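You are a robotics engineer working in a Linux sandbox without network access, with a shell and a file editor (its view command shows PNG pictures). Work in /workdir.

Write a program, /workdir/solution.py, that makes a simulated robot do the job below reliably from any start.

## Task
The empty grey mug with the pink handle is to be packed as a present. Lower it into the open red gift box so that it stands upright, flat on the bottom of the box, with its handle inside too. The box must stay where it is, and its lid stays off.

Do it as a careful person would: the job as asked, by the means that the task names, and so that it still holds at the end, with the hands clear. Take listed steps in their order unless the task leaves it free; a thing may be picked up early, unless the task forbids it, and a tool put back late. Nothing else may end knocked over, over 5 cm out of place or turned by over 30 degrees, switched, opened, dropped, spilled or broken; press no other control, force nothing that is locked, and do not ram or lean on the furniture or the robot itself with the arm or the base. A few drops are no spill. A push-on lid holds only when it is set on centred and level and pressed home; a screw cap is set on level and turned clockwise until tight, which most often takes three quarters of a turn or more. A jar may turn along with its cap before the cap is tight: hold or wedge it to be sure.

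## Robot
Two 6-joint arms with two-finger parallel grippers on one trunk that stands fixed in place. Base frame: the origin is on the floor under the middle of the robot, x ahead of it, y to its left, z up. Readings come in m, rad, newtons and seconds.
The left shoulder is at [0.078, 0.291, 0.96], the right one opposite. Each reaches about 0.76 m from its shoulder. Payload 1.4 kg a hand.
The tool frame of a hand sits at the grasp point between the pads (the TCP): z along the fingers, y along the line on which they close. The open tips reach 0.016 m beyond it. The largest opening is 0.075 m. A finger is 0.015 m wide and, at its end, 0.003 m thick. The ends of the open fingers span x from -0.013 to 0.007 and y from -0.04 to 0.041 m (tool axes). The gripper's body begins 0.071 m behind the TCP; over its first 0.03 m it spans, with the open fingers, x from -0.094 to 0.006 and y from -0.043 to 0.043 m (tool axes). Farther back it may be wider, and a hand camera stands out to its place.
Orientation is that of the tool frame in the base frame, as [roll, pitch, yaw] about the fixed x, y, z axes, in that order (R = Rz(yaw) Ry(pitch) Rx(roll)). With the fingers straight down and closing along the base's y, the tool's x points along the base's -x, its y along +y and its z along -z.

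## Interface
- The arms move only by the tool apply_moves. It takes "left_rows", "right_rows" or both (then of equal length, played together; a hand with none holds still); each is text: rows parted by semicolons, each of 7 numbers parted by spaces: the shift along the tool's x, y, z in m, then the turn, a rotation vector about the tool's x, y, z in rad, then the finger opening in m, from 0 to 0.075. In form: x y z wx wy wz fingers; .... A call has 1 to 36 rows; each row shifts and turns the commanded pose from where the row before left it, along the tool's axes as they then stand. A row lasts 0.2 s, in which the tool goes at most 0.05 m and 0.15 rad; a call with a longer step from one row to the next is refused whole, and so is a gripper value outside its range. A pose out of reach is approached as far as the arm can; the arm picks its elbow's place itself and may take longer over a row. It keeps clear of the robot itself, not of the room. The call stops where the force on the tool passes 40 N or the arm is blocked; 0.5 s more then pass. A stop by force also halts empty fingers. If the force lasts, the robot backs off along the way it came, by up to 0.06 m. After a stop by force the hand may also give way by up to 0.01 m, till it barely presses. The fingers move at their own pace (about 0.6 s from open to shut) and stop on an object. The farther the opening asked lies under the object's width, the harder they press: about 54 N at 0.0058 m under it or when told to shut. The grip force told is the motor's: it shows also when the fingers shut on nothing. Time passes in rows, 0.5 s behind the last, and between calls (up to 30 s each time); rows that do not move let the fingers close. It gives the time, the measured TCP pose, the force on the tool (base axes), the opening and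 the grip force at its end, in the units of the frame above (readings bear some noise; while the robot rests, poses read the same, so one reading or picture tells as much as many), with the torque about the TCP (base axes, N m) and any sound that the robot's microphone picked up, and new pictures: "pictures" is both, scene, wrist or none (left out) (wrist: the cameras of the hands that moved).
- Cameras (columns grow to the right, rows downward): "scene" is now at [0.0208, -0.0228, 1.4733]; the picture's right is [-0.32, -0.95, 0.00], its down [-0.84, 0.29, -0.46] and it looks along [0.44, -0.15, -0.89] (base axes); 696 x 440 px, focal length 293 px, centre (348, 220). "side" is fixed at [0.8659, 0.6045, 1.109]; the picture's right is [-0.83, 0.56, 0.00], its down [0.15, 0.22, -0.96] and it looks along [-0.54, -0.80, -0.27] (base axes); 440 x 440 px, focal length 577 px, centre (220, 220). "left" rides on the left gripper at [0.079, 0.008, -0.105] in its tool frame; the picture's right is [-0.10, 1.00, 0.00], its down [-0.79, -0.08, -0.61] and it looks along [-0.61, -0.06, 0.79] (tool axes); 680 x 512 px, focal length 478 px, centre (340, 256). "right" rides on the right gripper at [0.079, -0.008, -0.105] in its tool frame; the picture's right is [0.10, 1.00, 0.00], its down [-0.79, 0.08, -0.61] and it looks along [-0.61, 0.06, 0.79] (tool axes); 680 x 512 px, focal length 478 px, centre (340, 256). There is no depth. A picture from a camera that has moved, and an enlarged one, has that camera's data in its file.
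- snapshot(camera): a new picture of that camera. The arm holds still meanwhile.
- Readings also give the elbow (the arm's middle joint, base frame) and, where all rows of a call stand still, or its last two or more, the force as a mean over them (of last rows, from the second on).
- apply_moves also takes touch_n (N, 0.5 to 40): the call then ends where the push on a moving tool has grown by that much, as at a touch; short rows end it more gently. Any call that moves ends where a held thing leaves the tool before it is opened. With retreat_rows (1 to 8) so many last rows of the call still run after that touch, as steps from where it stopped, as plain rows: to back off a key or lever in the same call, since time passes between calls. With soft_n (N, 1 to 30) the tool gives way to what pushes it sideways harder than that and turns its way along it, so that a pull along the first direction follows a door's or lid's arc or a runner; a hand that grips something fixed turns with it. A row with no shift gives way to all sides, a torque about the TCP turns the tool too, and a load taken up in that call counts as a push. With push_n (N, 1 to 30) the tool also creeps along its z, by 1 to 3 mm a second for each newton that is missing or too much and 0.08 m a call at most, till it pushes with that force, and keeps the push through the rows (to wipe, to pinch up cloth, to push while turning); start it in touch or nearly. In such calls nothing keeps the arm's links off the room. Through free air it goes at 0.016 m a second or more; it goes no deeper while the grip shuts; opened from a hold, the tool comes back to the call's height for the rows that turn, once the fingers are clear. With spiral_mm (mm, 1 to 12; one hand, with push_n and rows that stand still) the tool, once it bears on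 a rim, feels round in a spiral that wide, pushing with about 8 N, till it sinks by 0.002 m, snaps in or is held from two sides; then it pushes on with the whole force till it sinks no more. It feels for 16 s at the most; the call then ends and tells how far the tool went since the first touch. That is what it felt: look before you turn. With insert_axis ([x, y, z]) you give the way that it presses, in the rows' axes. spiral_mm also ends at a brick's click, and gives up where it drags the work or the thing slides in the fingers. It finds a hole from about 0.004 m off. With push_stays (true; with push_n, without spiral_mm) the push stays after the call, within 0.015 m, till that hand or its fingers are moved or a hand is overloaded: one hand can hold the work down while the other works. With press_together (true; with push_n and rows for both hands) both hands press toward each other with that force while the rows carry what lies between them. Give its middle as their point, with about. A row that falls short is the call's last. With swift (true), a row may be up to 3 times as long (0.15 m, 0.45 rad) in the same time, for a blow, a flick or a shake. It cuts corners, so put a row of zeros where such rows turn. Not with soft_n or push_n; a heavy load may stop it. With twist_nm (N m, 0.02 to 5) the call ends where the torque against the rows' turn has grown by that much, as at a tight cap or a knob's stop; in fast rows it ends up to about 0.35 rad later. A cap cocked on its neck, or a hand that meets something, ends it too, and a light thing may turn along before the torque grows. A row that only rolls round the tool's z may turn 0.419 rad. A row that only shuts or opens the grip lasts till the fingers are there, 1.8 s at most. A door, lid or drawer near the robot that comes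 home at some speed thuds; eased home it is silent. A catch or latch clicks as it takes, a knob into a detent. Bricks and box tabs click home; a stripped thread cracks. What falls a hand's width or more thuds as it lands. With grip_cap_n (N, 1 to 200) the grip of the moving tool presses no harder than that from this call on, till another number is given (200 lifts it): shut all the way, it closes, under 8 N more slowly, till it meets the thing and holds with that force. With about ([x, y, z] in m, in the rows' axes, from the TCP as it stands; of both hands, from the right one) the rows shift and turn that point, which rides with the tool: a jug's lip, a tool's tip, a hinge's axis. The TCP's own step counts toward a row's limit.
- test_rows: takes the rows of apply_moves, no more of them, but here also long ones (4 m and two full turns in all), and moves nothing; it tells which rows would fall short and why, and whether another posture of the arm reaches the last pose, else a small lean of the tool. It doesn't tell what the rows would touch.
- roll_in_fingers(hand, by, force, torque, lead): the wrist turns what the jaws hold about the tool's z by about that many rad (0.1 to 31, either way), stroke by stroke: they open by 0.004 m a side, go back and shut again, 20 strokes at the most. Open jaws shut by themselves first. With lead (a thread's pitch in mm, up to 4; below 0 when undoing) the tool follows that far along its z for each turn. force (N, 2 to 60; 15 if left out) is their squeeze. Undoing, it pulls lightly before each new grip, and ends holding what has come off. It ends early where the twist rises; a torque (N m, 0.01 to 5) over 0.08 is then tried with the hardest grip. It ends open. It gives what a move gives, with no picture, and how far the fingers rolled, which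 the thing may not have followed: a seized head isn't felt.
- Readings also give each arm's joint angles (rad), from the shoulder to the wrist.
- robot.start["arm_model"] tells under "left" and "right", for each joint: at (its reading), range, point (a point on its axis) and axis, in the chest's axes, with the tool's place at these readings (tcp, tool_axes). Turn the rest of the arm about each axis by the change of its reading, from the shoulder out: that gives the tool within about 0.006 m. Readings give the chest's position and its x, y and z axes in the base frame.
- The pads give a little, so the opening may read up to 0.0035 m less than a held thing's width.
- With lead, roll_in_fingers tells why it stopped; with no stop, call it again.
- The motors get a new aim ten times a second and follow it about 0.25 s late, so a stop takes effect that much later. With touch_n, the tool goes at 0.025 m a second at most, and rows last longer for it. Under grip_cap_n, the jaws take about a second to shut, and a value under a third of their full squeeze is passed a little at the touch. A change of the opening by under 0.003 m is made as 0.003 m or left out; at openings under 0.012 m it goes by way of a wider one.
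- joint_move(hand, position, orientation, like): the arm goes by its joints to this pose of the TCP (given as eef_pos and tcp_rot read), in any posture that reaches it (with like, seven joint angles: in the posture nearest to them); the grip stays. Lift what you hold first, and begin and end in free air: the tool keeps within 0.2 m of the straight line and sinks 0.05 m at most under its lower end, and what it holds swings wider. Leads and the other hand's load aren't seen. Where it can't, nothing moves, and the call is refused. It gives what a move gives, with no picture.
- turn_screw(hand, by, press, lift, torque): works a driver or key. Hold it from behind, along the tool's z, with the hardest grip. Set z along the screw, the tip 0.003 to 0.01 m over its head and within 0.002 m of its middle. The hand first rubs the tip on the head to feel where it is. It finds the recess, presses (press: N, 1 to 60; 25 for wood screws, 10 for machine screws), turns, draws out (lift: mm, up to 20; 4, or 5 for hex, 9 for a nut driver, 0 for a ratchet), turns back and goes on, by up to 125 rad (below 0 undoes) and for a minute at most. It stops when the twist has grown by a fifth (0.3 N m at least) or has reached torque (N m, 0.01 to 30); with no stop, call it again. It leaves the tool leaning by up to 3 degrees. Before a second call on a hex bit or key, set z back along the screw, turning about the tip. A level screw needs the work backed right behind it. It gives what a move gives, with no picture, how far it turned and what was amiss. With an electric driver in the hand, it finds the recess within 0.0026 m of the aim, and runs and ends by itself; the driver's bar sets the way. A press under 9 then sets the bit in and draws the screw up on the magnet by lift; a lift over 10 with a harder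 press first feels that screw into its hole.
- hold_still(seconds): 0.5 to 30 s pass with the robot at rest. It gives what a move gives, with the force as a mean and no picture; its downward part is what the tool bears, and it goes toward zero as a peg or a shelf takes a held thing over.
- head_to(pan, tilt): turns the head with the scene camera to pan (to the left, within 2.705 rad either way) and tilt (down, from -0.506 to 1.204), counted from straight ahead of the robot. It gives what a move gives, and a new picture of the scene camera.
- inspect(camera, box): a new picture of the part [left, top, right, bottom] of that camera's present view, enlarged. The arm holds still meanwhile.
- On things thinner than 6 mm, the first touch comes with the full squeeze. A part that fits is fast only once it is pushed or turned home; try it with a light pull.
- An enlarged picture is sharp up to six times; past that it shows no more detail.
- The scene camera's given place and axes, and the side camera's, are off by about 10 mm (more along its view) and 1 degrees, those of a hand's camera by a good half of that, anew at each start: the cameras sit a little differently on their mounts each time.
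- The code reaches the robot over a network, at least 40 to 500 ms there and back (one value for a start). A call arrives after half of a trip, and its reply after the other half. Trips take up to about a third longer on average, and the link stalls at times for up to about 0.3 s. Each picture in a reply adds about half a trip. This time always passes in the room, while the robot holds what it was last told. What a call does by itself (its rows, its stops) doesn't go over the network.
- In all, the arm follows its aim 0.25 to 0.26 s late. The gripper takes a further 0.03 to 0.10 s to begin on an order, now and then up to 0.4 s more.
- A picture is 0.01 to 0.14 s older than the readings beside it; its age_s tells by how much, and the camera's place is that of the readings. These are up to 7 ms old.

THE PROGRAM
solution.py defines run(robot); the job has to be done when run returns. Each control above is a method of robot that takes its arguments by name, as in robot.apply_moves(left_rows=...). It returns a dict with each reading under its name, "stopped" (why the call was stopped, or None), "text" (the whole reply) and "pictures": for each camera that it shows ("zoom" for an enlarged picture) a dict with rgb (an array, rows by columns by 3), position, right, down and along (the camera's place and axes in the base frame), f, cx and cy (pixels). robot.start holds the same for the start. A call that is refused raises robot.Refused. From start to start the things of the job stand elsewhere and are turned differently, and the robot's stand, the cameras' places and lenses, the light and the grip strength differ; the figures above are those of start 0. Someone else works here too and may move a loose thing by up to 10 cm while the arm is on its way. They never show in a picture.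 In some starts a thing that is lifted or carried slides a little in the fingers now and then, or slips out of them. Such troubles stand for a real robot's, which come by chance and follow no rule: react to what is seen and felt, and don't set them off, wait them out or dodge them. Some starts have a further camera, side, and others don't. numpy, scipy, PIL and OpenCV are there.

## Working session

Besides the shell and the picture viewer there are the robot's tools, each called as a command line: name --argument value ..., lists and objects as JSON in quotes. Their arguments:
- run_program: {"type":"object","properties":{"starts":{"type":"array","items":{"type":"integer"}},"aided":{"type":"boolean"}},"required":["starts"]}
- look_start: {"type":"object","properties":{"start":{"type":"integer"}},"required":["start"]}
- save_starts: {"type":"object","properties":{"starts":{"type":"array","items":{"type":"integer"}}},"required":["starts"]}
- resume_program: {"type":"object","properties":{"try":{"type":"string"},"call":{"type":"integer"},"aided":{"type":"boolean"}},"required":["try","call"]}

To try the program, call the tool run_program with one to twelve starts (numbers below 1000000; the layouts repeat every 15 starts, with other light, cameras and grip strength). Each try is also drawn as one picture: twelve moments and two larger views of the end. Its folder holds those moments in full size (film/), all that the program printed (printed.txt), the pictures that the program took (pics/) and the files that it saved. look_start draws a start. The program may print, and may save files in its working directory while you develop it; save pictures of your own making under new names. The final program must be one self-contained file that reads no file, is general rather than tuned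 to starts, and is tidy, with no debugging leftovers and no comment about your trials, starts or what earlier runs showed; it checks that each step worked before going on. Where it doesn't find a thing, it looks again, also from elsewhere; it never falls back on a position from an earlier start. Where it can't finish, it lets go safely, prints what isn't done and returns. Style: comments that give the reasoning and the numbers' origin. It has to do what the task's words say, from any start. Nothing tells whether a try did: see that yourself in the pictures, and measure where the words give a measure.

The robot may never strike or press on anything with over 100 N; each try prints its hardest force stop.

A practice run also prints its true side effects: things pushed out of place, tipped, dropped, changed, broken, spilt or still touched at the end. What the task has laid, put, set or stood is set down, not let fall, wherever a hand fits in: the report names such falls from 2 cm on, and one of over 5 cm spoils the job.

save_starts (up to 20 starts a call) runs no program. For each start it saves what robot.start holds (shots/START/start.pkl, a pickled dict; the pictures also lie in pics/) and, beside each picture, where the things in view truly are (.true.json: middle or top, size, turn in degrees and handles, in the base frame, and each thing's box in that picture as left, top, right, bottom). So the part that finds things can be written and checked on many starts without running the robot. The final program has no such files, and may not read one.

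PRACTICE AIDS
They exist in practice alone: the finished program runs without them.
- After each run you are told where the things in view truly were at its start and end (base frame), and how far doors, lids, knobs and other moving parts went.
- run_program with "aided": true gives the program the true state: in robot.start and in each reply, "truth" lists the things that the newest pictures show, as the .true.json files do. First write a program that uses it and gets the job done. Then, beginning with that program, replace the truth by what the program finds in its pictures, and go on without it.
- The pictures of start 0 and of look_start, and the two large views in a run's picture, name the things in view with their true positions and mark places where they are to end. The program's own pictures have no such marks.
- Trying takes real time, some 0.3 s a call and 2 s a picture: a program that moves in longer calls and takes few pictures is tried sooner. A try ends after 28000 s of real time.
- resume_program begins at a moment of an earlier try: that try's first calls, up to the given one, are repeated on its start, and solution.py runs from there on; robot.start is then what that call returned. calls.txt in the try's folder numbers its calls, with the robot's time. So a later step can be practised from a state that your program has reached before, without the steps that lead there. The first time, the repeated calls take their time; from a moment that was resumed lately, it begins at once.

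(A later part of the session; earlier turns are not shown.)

```bash
cd /workdir; ls; wc -l src/*.py dev/hook.py; cat build.sh
```

```text
build.sh
dev
pics
runs
shots
show_truth.py
solution.py
src
start0
   83 src/10_head.py
  479 src/20_vision.py
  175 src/30_arm.py
  197 src/40_plan.py
  326 src/50_job.py
   84 dev/hook.py
 1344 total
#!/bin/sh
cd /workdir; cat src/*.py > solution.py; [ "$1" = final ] || cat dev/hook.py >> solution.py; python3 -c "import ast;ast.parse(open('solution.py').read())"
```

View /tmp/a.png

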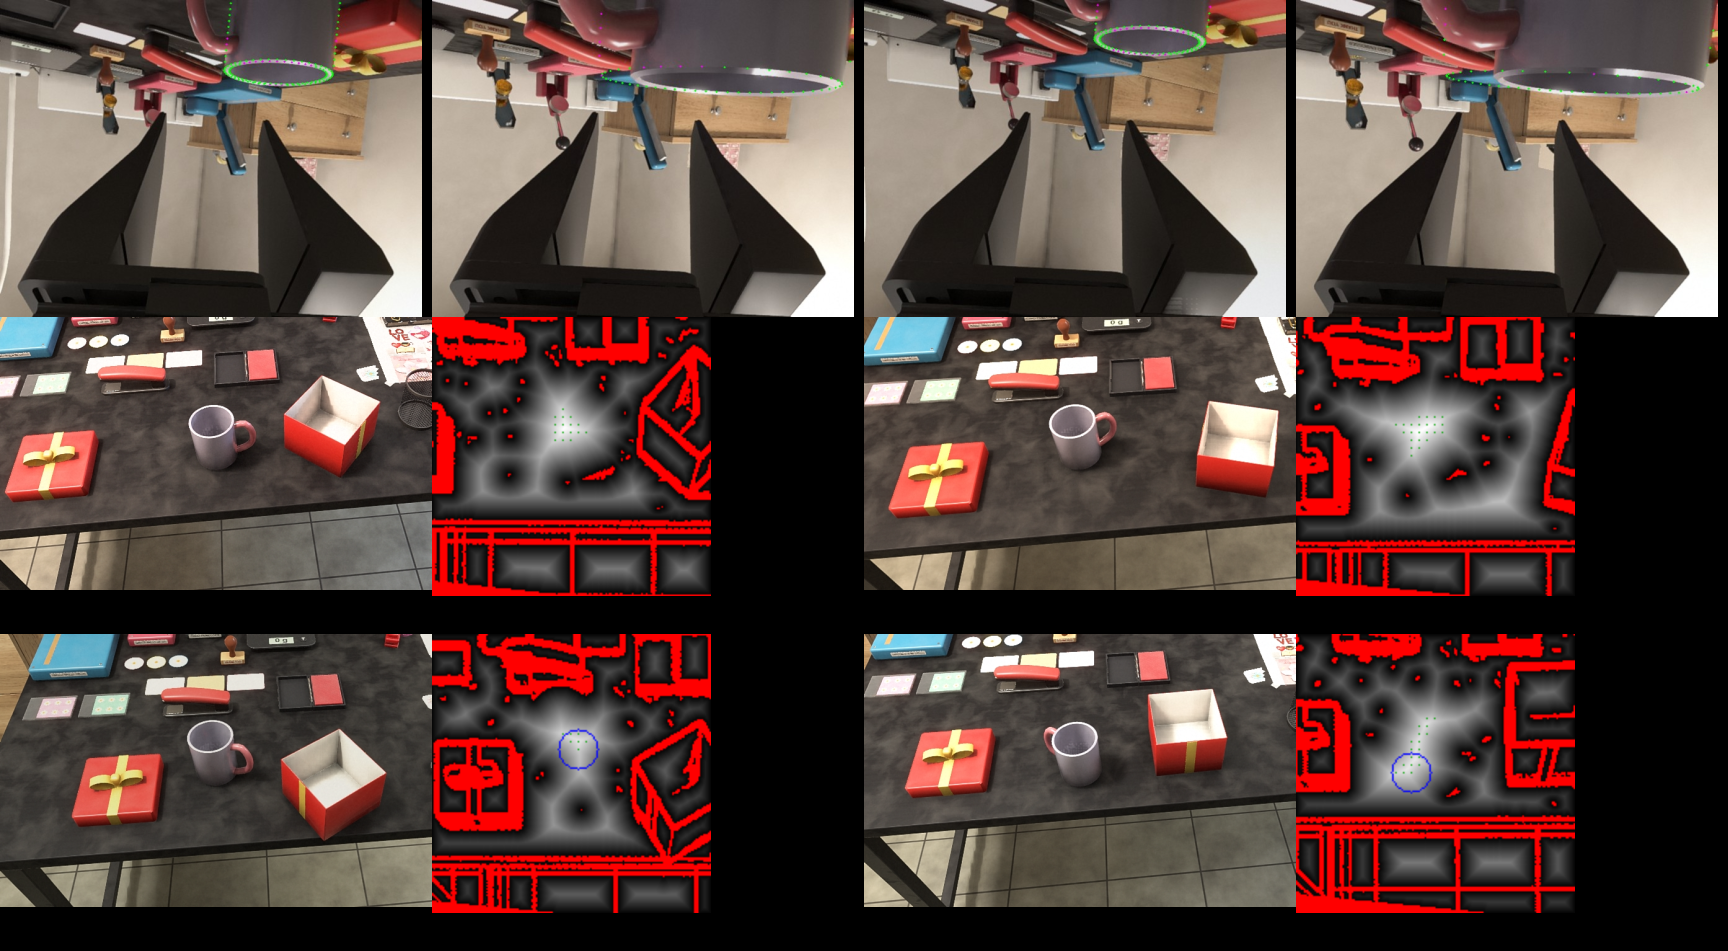

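```bash
cd /workdir; cat src/10_head.py src/20_vision.py
```

```text
"""Pack the grey mug into the open red gift box."""
import itertools

import cv2
import numpy as np
from scipy.interpolate import CubicSpline
from scipy.spatial import ConvexHull
from scipy.spatial.transform import Rotation

# ---------------------------------------------------------------------------
# Shapes, in m, measured on the things themselves.  The origin of mug and box is
# the middle of the foot, z is up, and the mug's handle points along its x.
# ---------------------------------------------------------------------------
TABLE_Z = 0.75                      # a first guess; the fit may move it
MUG_H, MUG_R, MUG_BORE = 0.100, 0.0403, 0.0363
MUG_FOOT_R, MUG_FOOT_Z = 0.0393, 0.0037     # where the wall rounds into the foot
HANDLE_PATH = [(0.042, 0.0872), (0.056, 0.0905), (0.067, 0.080), (0.072, 0.058),
               (0.0675, 0.034), (0.056, 0.024), (0.042, 0.019)]  # the tube's middle (x, z)
HANDLE_TUBE = 0.0058                # the tube's radius
BOX_H, BOX_OUT = 0.0962, 0.0645     # height and half width of the red outside
BOX_LINING = 0.0639                 # half width of the white lining at the rim
BOX_ROOM, BOX_FLOOR = 0.062, 0.004  # half width of the free room, height of its floor

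UP = np.array([0.0, 0.0, 1.0])
DEG = np.pi / 180
FIXED = 1e-6                        # the doubt of what a fit must leave alone


def turn(vector):
    return Rotation.from_rotvec(vector).as_matrix()


def turn_vector(R):
    return Rotation.from_matrix(R).as_rotvec()


def unit(v):
    return v / np.maximum(np.linalg.norm(v, axis=-1, keepdims=True), 1e-12)


def heading(angle):
    """The level unit vector(s) at this angle from x."""
    return np.stack([np.cos(angle), np.sin(angle), np.zeros_like(angle, float)], -1)


def wrap(angle):
    return (angle + np.pi) % (2 * np.pi) - np.pi


class Pose:
    """A place p and axes R (as columns)."""

    def __init__(self, p, R):
        self.p, self.R = np.array(p, float), np.array(R, float)

    def __matmul__(self, other):
        return Pose(self.p + self.R @ other.p, self.R @ other.R)

    def inv(self):
        return Pose(-self.p @ self.R, self.R.T)

    def outward(self, points):
        return self.p + np.asarray(points) @ self.R.T

    def inward(self, points):
        return (np.asarray(points) - self.p) @ self.R

    def shifted(self, by):
        return Pose(self.p + by, self.R)

    @property
    def yaw(self):
        return np.arctan2(self.R[1, 0], self.R[0, 0])

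    @property
    def lean(self):
        return np.arccos(np.clip(self.R[2, 2], -1, 1))


def upright(p, yaw):
    return Pose(p, turn(yaw * UP))


# ---------------------------------------------------------------------------
# Seeing.  There is no depth and no camera is quite where it is said to be, so
# edge models of known size are fitted to the pictures, together with the
# cameras' own poses.  A model is a set of marks: a point on an edge, the edge's
# direction, the side on which a colour channel is higher, and that channel.
# ---------------------------------------------------------------------------
LIGHT, WHITE, RED, PINK, EITHER = range(5)      # EITHER: an edge of unknown sign


def join(parts):
    return [np.concatenate(column) for column in zip(*parts)]


def line_marks(a, b, side, channel, count):
    a, b = np.array(a, float), np.array(b, float)
    share = (np.arange(count)[:, None] + 0.5) / count
    return (a + share * (b - a), np.tile(unit(b - a), (count, 1)),
            np.tile(np.array(side, float), (count, 1)), np.full(count, channel))


def arc_marks(radius, z, angles, outward, upward, channel):
    out = heading(angles)
    return (radius * out + z * UP, np.cross(UP, out), outward * out + upward * UP,
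            np.full(len(angles), channel))


def solid(points):
    """The planes of the convex solid round these points."""
    return np.unique(ConvexHull(points).equations.round(9), axis=0)


def block(xs, ys, zs):
    return np.array(list(itertools.product(xs, ys, zs)), float)


def blocked(planes, points, eye):
    """Which of the points does the solid hide from the eye?"""
    start = points @ planes[:, :3].T + planes[:, 3]
    rate = (eye - points) @ planes[:, :3].T
    share = -start / np.where(abs(rate) < 1e-12, 1e-12, rate)
    enters = np.where(rate <= -1e-12, share, 0).max(1)
    leaves = np.where(rate > -1e-12, share, 1).min(1)
    return np.maximum(enters, 0) < np.minimum(leaves, 1)


def handle_line(steps):
    spline = CubicSpline(np.arange(len(HANDLE_PATH)), [(x, 0, z) for x, z in HANDLE_PATH])
    return spline(steps), unit(spline(steps, 1))


MUG_SOLID = solid([MUG_R * 1.03 * heading(a) + z * UP
                   for a in np.arange(0, 360, 15) * DEG for z in (0, MUG_H + 0.001)])
BOX_SOLIDS = [solid(block((BOX_ROOM, BOX_OUT + 0.001), (-BOX_OUT, BOX_OUT), (0, BOX_H + 0.001))
                    @ turn(k * 90 * DEG * UP)) for k in range(4)]


def body_marks(eye):
    """The mug without its handle: the bright rim, the flanks and the foot."""
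    ring = np.arange(48) * np.pi / 24
    facing, distance = np.arctan2(eye[1], eye[0]), np.hypot(eye[0], eye[1])
    half = np.arccos(min(MUG_R / distance, 1))
    if eye[2] - MUG_H > 0.1 * distance:
        parts = [arc_marks(MUG_R, MUG_H, ring, -1, 0, LIGHT), arc_marks(MUG_BORE, MUG_H, ring, 1, 0, LIGHT)]
    else:                       # seen nearly edge-on, the rim's two edges merge
        shown = ring if eye[2] > MUG_H else facing + np.linspace(-0.95, 0.95, 32) * half
        parts = [arc_marks((MUG_R + MUG_BORE) / 2 + 0.001, MUG_H, shown, 0, 1, EITHER)]
    parts.append(arc_marks(MUG_FOOT_R, MUG_FOOT_Z, facing + np.linspace(-0.9, 0.9, 14) * half, 0, 1, EITHER))
    for out in heading(facing + np.array([-half, half])):
        parts.append(line_marks(MUG_FOOT_R * out + 0.008 * UP, MUG_R * out + (MUG_H - 0.004) * UP,
                                -out, EITHER, 20))
    return join(parts)


def handle_marks(eye):
    middle, along = handle_line(np.linspace(0.4, 5.6, 18))
    across = unit(np.cross(along, eye - middle))
    marks = join([(middle + side * HANDLE_TUBE * across, along, -side * across, np.full(len(middle), PINK))
                  for side in (-1, 1)])
    free = ~blocked(MUG_SOLID, marks[0], eye)
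    return [column[free] for column in marks]


def mug_marks(eye):
    return join([body_marks(eye), handle_marks(eye)])


def box_marks(eye):
    """The white lining's rim, and the outline of the red walls that face the eye."""
    parts = []
    for k in range(4):
        out, along = heading(k * 90 * DEG), heading((k + 1) * 90 * DEG)
        faces = eye @ out > BOX_OUT
        parts.append(line_marks(BOX_LINING * (out - 0.94 * along) + BOX_H * UP,
                                BOX_LINING * (out + 0.94 * along) + BOX_H * UP, -out, WHITE, 20))
        if faces:
            parts.append(line_marks(BOX_OUT * (out - 0.9 * along), BOX_OUT * (out + 0.9 * along), UP, RED, 10))
        if faces != (eye @ along > BOX_OUT):
            corner = BOX_OUT * (out + along)
            parts.append(line_marks(corner + 0.006 * UP, corner + (BOX_H - 0.006) * UP,
                                    -along if faces else -out, RED, 12))
    return join(parts)


# A finger's outline in the tool frame as (x, thickness beyond its pad, z): the
# back of the edge that faces the hand's camera, and the far edge of the pad.
FINGER_BACK = [(0.0075, 0.0016, 0.0163), (0.0075, 0.0067, -0.0097), (0.0075, 0.012, -0.0217)]
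FINGER_EDGE = [(0.0065, 0, 0.0171), (-0.004, 0, 0.0167), (-0.0131, 0, 0.0078), (-0.0245, 0, -0.0097)]


def finger_marks(opening):
    parts = []
    for side, path in itertools.product((-1, 1), (FINGER_BACK, FINGER_EDGE)):
        path = (np.array(path) + (0, opening / 2, 0)) * (1, side, 1)
        parts += [line_marks(a, b, (0, 1, 0), EITHER, 10) for a, b in zip(path, path[1:])]
    return join(parts)


def hand_solids(opening):
    """Fingers, palm and wrist in the tool frame, a little oversize: what they hide is ignored."""
    finger = np.vstack([block((-0.01, 0.009), (-0.002, 0.005), (0.019,)),
                        block((-0.09, 0.014), (-0.002, 0.027), (-0.06,))]) + (0, opening / 2, 0)
    return [solid(finger), solid(finger * (1, -1, 1)),
            solid(block((-0.097, 0.016), (-0.055, 0.055), (-0.1, -0.055))),
            solid(block((-0.08, -0.006), (-0.037, 0.037), (-0.28, -0.1)))]


class Body(Pose):
    """A pose for the fit to find.  It is expected where it is first put, give or take
    `doubt`: three shifts (m) and three turns (rad), in the base axes."""

    def __init__(self, pose, doubt, marks=None, solids=(), middle=0.07 * UP):
        super().__init__(pose.p, pose.R)
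        self.expected = Pose(pose.p, pose.R)
        self.doubt = np.array(doubt, float)
        self.marks, self.solids, self.middle = marks, solids, middle

    def put(self, pose):
        self.p, self.R = pose.p.copy(), pose.R.copy()

    def pose(self):
        return Pose(self.p, self.R)


def doubt(metres, radians):
    return [metres] * 3 + [radians] * 3


def standing(across, height, yaw):
    """The doubt of a thing that stands on the table."""
    return [across, across, height, FIXED, FIXED, yaw]


def mug_body(pose, doubts):
    return Body(pose, doubts, mug_marks, [MUG_SOLID])


def box_body(pose, doubts):
    return Body(pose, doubts, box_marks, BOX_SOLIDS)


class Picture:
    def __init__(self, data):
        self.rgb, self.f = data["rgb"], data["f"]
        self.centre = np.array([data["cx"], data["cy"]]) - 0.5      # as array indices
        self.size = np.array(self.rgb.shape[1::-1])
        axes = np.array([data["right"], data["down"], data["along"]]).T
        self.told = Pose(data["position"], Rotation.from_matrix(axes).as_matrix())
        r, g, b = cv2.split(cv2.GaussianBlur(self.rgb.astype(np.float32), (0, 0), 0.8))
        # Red card, yellow ribbon and black table all lack blue, so blue marks the white lining.
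        self.channels = [(r + g + b) / 3, b, r - b, r - g, b]

    def project(self, eye, points):
        local = eye.inward(points)
        return self.f * local[..., :2] / np.maximum(local[..., 2:], 1e-3) + self.centre

    def holds(self, pixels, margin=3):
        return ((pixels > margin) & (pixels < self.size - 1 - margin)).all(-1)


def look_up(image, pixels):
    flat = np.round(pixels).astype(int)
    return image[np.clip(flat[..., 1], 0, image.shape[0] - 1), np.clip(flat[..., 0], 0, image.shape[1] - 1)]


class Camera(Body):
    """One viewpoint with its pictures.  `screens` are (pose, solids) that stand in its view;
    `own` are solids in the camera's frame that ride with it."""

    def __init__(self, pose, doubts, pictures, screens=(), own=()):
        super().__init__(pose, doubts)
        self.pictures, self.screens = list(pictures), list(screens)
        self.own = own


def visible_marks(camera, picture, thing, others):
    """The thing's marks in this picture: points, pixels, normals (to the high side), channels."""
    points, along, side, channel = thing.marks(thing.inward(camera.p))
    points = thing.outward(points)
    pixels = picture.project(camera, points)
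    keep = picture.holds(pixels) & (camera.inward(points)[:, 2] > 0.03)
    screens = camera.screens + [(other, other.solids) for other in others if other is not thing]
    if camera.own:
        screens.append((camera @ camera.own[0], camera.own[1]))
    for pose, solids in screens:
        local, eye = pose.inward(points), pose.inward(camera.p)
        for planes in solids:
            keep &= ~blocked(planes, local, eye)
    tangent = unit(picture.project(camera, points + 1e-4 * along @ thing.R.T) - pixels)
    normal = np.stack([-tangent[:, 1], tangent[:, 0]], 1)
    high = picture.project(camera, points + 1e-4 * side @ thing.R.T) - pixels
    normal *= np.where((high * normal).sum(1) < 0, -1, 1)[:, None]
    return points[keep], pixels[keep], normal[keep], channel[keep]


def find_edges(picture, pixels, normal, channel, reach):
    """For each mark the offset (px) along its normal to the likeliest edge within `reach`,
    and that edge's slope in grey levels a pixel (0 where there is none)."""
    steps = np.arange(-np.ceil(reach) - 1, np.ceil(reach) + 1.01, 0.5)
    tangent = np.stack([-normal[:, 1], normal[:, 0]], 1)
    grid = (pixels[:, None, None] + steps[:, None, None] * normal[:, None, None]
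            + np.array([-1.5, 0, 1.5])[:, None] * tangent[:, None, None]).astype(np.float32)
    profile = np.zeros((len(pixels), len(steps)), np.float32)
    for c in np.unique(channel):
        rows = channel == c
        read = cv2.remap(picture.channels[c], grid[rows].reshape(rows.sum(), -1, 2), None,
                         cv2.INTER_LINEAR, borderMode=cv2.BORDER_REPLICATE)
        profile[rows] = read.reshape(rows.sum(), -1, 3).mean(2)
    slope = profile[:, 2:] - profile[:, :-2]
    slope[channel == EITHER] = abs(slope[channel == EITHER])
    before, here, after, steps = slope[:, :-2], slope[:, 1:-1], slope[:, 2:], steps[2:-2]
    peak = (here >= before) & (here > after) & (here > 2.0)         # 2 levels: above the grain
    merit = np.where(peak, np.sqrt(abs(here)) * np.exp(-0.5 * (steps / reach) ** 2), 0)
    at = np.arange(len(pixels)), merit.argmax(1)
    between = 0.25 * (before[at] - after[at]) / np.minimum(before[at] - 2 * here[at] + after[at], -1e-6)
    found = merit[at] > 0
    return np.where(found, steps[at[1]] + between, 0), np.where(found, here[at], 0)


def pixels_per_metre(camera, picture, thing):
    return picture.f / max(camera.inward(thing.outward(thing.middle))[2], 0.05)


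NARROWING = (0.006, 0.005, 0.004, 0.003, 0.002, 0.0015, 0.0012, 0.0012)


def fit(cameras, things, reaches=NARROWING):
    """Gauss-Newton on all poses at once, seeking edges ever nearer (m) to the model.
    Returns each body's covariance."""
    bodies = list(things) + list(cameras)
    slots = [slice(6 * i, 6 * i + 6) for i in range(len(bodies))]
    for reach in reaches:
        A = np.diag(np.concatenate([body.doubt for body in bodies]) ** -2.0)
        b = -A @ np.concatenate([np.r_[body.p - body.expected.p, turn_vector(body.R @ body.expected.R.T)]
                                 for body in bodies])
        for (i, thing), (k, camera) in itertools.product(enumerate(things), enumerate(cameras, len(things))):
            for picture in camera.pictures:
                points, pixels, normal, channel = visible_marks(camera, picture, thing, things)
                if not len(points):
                    continue
                scale = pixels_per_metre(camera, picture, thing)
                window = max(reach * scale, 2.0)
                offset, slope = find_edges(picture, pixels, normal, channel, window)
                # An edge is trusted to 1 px or 0.5 mm; faint and stray ones count less.
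                weight = (np.minimum(slope / 8, 1) / (1 + (offset / (0.4 * window)) ** 2) ** 2
                          / max(1.0, 0.0005 * scale) ** 2)
                local = camera.inward(points)
                pull = (np.c_[normal, -(normal * local[:, :2]).sum(1) / local[:, 2]]
                        * (picture.f / local[:, 2:])) @ camera.R.T
                J = np.zeros((len(points), len(b)))
                J[:, slots[i]] = np.c_[pull, np.cross(points - thing.p, pull)]
                J[:, slots[k]] = -np.c_[pull, np.cross(points - camera.p, pull)]
                A += J.T @ (J * weight[:, None])
                b += J.T @ (weight * offset)
        step = np.linalg.solve(A, b)
        for body, slot in zip(bodies, slots):
            body.put(Pose(body.p + step[slot][:3], turn(step[slot][3:]) @ body.R))
    covariance = np.linalg.inv(A)
    for body, slot in zip(bodies, slots):
        body.covariance = covariance[slot, slot]


def agreement(camera, thing, others=(), only=None):
    """The share and the number of the thing's visible marks that lie on an edge."""
    hits = []
    for picture in camera.pictures:
        _, pixels, normal, channel = visible_marks(camera, picture, thing, others)
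        keep = np.ones(len(pixels), bool) if only is None else channel == only
        if keep.any():
            window = max(0.0009 * pixels_per_metre(camera, picture, thing), 1.5)
            offset, slope = find_edges(picture, pixels[keep], normal[keep], channel[keep], window)
            hits += list((slope > 3) & (abs(offset) <= window))
    return (np.mean(hits) if hits else 0.0), int(np.sum(hits))


class Votes:
    """Slides outlines over a camera's first picture, by up to `reach` m at the thing's
    distance, and tells how well they lie on edges."""

    def __init__(self, camera, thing, reach):
        self.camera, self.picture = camera, camera.pictures[0]
        scale = pixels_per_metre(camera, self.picture, thing)
        self.cell = max(1.0, 0.001 * scale)         # a millimetre or a pixel
        self.span = int(reach * scale / self.cell) + 1
        self.slopes = []
        for channel in self.picture.channels:
            small = cv2.resize(channel, None, fx=1 / self.cell, fy=1 / self.cell, interpolation=cv2.INTER_AREA)
            self.slopes.append([np.pad(part, self.span + 1)
                                for part in np.gradient(cv2.GaussianBlur(small, (0, 0), 1.2))])

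    def cast(self, thing, others):
        """The votes for each slide (no slide is in the middle) and the number of voters."""
        _, pixels, normal, channel = visible_marks(self.camera, self.picture, thing, others)
        side = 2 * self.span + 1
        votes = np.zeros((side, side), np.float32)
        for (x, y), (nx, ny), c in zip(np.round((pixels + 0.5) / self.cell + 0.5).astype(int), normal, channel):
            part = np.s_[y:y + side, x:x + side]
            slope = self.slopes[c][1][part] * np.float32(nx) + self.slopes[c][0][part] * np.float32(ny)
            votes += np.clip(0.5 * abs(slope) if c == EITHER else slope, 0, 5)
        return votes, len(pixels)


def lock_on(camera, thing, mover, reach, depths=(0,), rolls=(0,), others=()):
    """Try the thing's outline all over one picture, at several distances and rolls about the
    line of sight, and put `mover` (the camera or the thing) where it lies best on edges."""
    ballot, picture = Votes(camera, thing, reach), camera.pictures[0]
    start, middle = thing.pose(), thing.outward(thing.middle)
    sight = unit(middle - camera.p)
    best, best_pose = -1, start
    for depth, roll in itertools.product(depths, rolls):
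        R = turn(roll * sight)
        thing.put(Pose(middle + depth * sight + R @ (start.p - middle), R @ start.R))
        votes, voters = ballot.cast(thing, others)
        merit = votes.max() / (voters + 20)         # 20: a handful of marks proves little
        if merit > best:
            slide = (np.array(np.unravel_index(votes.argmax(), votes.shape))[::-1] - ballot.span) * ballot.cell
            seen = unit(camera.R @ np.r_[(picture.project(camera, middle) + slide - picture.centre) / picture.f, 1])
            swing = turn(np.cross(sight, seen))
            best, best_pose = merit, Pose(camera.p + swing @ (thing.p - camera.p), swing @ thing.R)
    if mover is thing:
        thing.put(best_pose)
    else:
        thing.put(start)
        camera.put(start @ best_pose.inv() @ camera)


def lock_in_space(cameras, thing, reach, turns=((0, 0, 0),), others=()):
    """Put the thing where its outline lies best on edges in all the cameras at once, trying
    these turns about its middle and all shifts up to `reach` (m along x, y and z)."""
    shifts = np.stack(np.meshgrid(*[np.arange(-(r // 0.0015), r // 0.0015 + 1) * 0.0015 for r in reach]), -1)
    shifts = shifts.reshape(-1, 3)
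    start, middle = thing.pose(), thing.outward(thing.middle)
    ballots = [Votes(camera, thing, 1.5 * max(reach)) for camera in cameras]
    slides = [(b.picture.project(b.camera, middle + shifts) - b.picture.project(b.camera, middle)) / b.cell + b.span
              for b in ballots]
    nearness = 1 - 0.1 * (shifts ** 2).sum(1) / max(reach) ** 2     # of equals, the least shift wins
    best, best_pose = -1, start
    for R in turn(np.array(turns, float)):
        thing.put(Pose(middle + R @ (start.p - middle), R @ start.R))
        casts = [ballot.cast(thing, others) for ballot in ballots]
        merit = (nearness * sum(look_up(votes, slide) for (votes, _), slide in zip(casts, slides))
                 / (sum(voters for _, voters in casts) + 20))
        if merit.max() > best:
            best, best_pose = merit.max(), thing.shifted(shifts[merit.argmax()])
    thing.put(best_pose)


def sweep_table(camera, picture, height, step, score_of, count, apart):
    """The best few places on the table ahead (x, y, angle) for a score of many places."""
    xs, ys = np.meshgrid(np.arange(0.3, 0.9, step), np.arange(-0.8, 0.8, step))
    places = np.stack([xs.ravel(), ys.ravel(), np.full(xs.size, height)], 1)
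    places = places[picture.holds(picture.project(camera, places + 0.05 * UP), 8)]
    if not len(places):
        return []
    score, angle = score_of(places)
    found = []
    while len(found) < count and score.max() > 0:
        i = score.argmax()
        found.append((upright(places[i], angle[i]), score[i]))
        score[np.linalg.norm(places - places[i], axis=1) < apart] = 0
    return found


def box_guesses(camera, picture, height):
    """Places where red walls stand round a pale opening."""
    r, g, b = cv2.split(picture.rgb.astype(np.float32) + 4)
    red = ((r > 1.7 * b) & (r > 1.5 * g) & (r > 45)).astype(np.float32)
    pale = ((np.minimum(g, b) > 0.55 * r) & (b > 60)).astype(np.float32)

    def score_of(places):
        scores = []
        yaws = np.arange(0, 90, 10) * DEG
        for yaw in yaws:
            R = turn(yaw * UP)
            opening = block((-0.052, 0, 0.052), (-0.052, 0, 0.052), (BOX_H,)) @ R.T
            inside = look_up(pale, picture.project(camera, places[:, None] + opening)).mean(1)
            walls, weights = 0, 1e-9
            for k in range(4):
                face = block((BOX_OUT,), (-0.052, -0.025, 0.025, 0.052), (0.02, 0.05, 0.085))
                face = face @ turn((yaw + k * 90 * DEG) * UP).T
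                weight = np.maximum(unit(camera.p - places) @ heading(yaw + k * 90 * DEG) - 0.1, 0)
                walls = walls + weight * look_up(red, picture.project(camera, places[:, None] + face)).mean(1)
                weights = weights + weight
            scores.append(inside * walls / weights)
        return np.max(scores, 0) - 0.3, yaws[np.argmax(scores, 0)]

    return [pose for pose, _ in sweep_table(camera, picture, height, 0.008, score_of, 3, 0.06)]


def mug_guesses(camera, picture, height):
    """Places where a grey shape of the mug's size is lighter than the table all round."""
    r, g, b = cv2.split(cv2.GaussianBlur(picture.rgb.astype(np.float32), (0, 0), 0.7) + 8)
    grey = (np.maximum(np.maximum(r, g), b) < 1.45 * np.minimum(np.minimum(r, g), b)).astype(np.float32)
    level = np.log(b)

    def score_of(places):
        facing = np.arctan2(camera.p[1] - places[:, 1], camera.p[0] - places[:, 0])
        # The outline as (angle from the camera's side, height): far rim, flanks, foot.
        outline = ([(a, MUG_H) for a in range(90, 271, 20)] + [(a, 0.012) for a in range(-60, 61, 30)]
                   + [(a, z) for a in (-90, 90) for z in (0.02, 0.04, 0.06, 0.08)])
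        angles, heights = np.array(outline).T
        out, base = heading(facing[:, None] + angles * DEG), places[:, None] + heights[:, None] * UP
        inner = picture.project(camera, base + (MUG_R - 0.005) * out)
        outer = picture.project(camera, base + (MUG_R + 0.012) * out)
        contrast = np.clip((look_up(level, inner) - look_up(level, outer)) / 0.4, -0.5, 1)
        filled = picture.project(camera, base + 0.5 * MUG_R * out)
        score = (contrast * look_up(grey, inner)).mean(1) * look_up(grey, filled).mean(1)
        return score - 0.2, np.zeros(len(places))

    return [pose for pose, _ in sweep_table(camera, picture, height, 0.005, score_of, 5, 0.04)]


def handle_yaw(cameras, mug, others=()):
    """The turn of the mug about its axis that puts the handle on pink, and how many points
    of the handle's middle line then lie on pink."""
    middle, along = handle_line(np.linspace(0.5, 5.5, 24))
    turns = np.arange(-180, 180, 3) * DEG
    points = mug.outward(np.array([middle @ turn(a * UP).T for a in turns]))
    merit, hits = np.zeros(len(turns)), np.zeros(len(turns))
    for camera in cameras:
        flat = points.reshape(-1, 3)
        shown = ~blocked(MUG_SOLID, mug.inward(flat), mug.inward(camera.p))
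        for pose, solids in camera.screens + [(other, other.solids) for other in others]:
            for planes in solids:
                shown &= ~blocked(planes, pose.inward(flat), pose.inward(camera.p))
        for picture in camera.pictures:
            r, g, b = cv2.split(cv2.GaussianBlur(picture.rgb.astype(np.float32), (0, 0), 1.5) + 4)
            # The handle has 1.3 to 2.5 times as much red as green, the red card more, grey less.
            pink = np.clip((r / g - 1.2) / 0.25, 0, 1) * np.clip((3.2 - r / g) / 0.6, 0, 1) * (b > 0.7 * g)
            pixels = picture.project(camera, points)
            counts = shown.reshape(len(turns), -1) & picture.holds(pixels)
            value = look_up(pink, pixels)
            merit += (counts * (value - 0.5)).sum(1)
            hits += (counts * value).sum(1)
    best = np.convolve(np.r_[merit[-1], merit, merit[0]], np.ones(3), "valid").argmax()
    return turns[best], hits[best]


class TableMap:
    """How far each place on the table round the mug is from any edge in a picture of it:
    from other things, and from the table's own edge."""
    CELL, SPAN = 0.003, 0.27

    def __init__(self, camera, mug):
        picture, steps = camera.pictures[0], np.arange(-self.SPAN, self.SPAN, self.CELL)
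        self.corner = mug.p[:2] - self.SPAN
        places = mug.p + np.stack([*np.meshgrid(steps, steps), np.zeros((len(steps),) * 2)], -1)
        shade = np.log(cv2.GaussianBlur(picture.rgb.astype(np.float32), (0, 0), 1.5) + 12)
        slope = np.hypot(*np.gradient(shade, axis=(0, 1))).max(2)
        pixels = picture.project(camera, places)
        # The top's cloudy pattern and soft shadows change by less than 4 % a pixel.
        edge = (look_up(cv2.dilate(slope, np.ones((3, 3))), pixels) > 0.05) | ~picture.holds(pixels)
        halo = solid(np.vstack([MUG_POINTS[:, :2] @ np.eye(2, 3) * 1.25 + z * UP for z in (-0.01, MUG_H + 0.01)]))
        edge &= ~blocked(halo, mug.inward(places.reshape(-1, 3)), mug.inward(camera.p)).reshape(edge.shape)
        self.room = cv2.distanceTransform(np.pad(~edge, 1).astype(np.uint8), cv2.DIST_L2, 5)[1:-1, 1:-1] * self.CELL

    def room_at(self, places):
        return look_up(self.room, (places[..., :2] - self.corner) / self.CELL)
```

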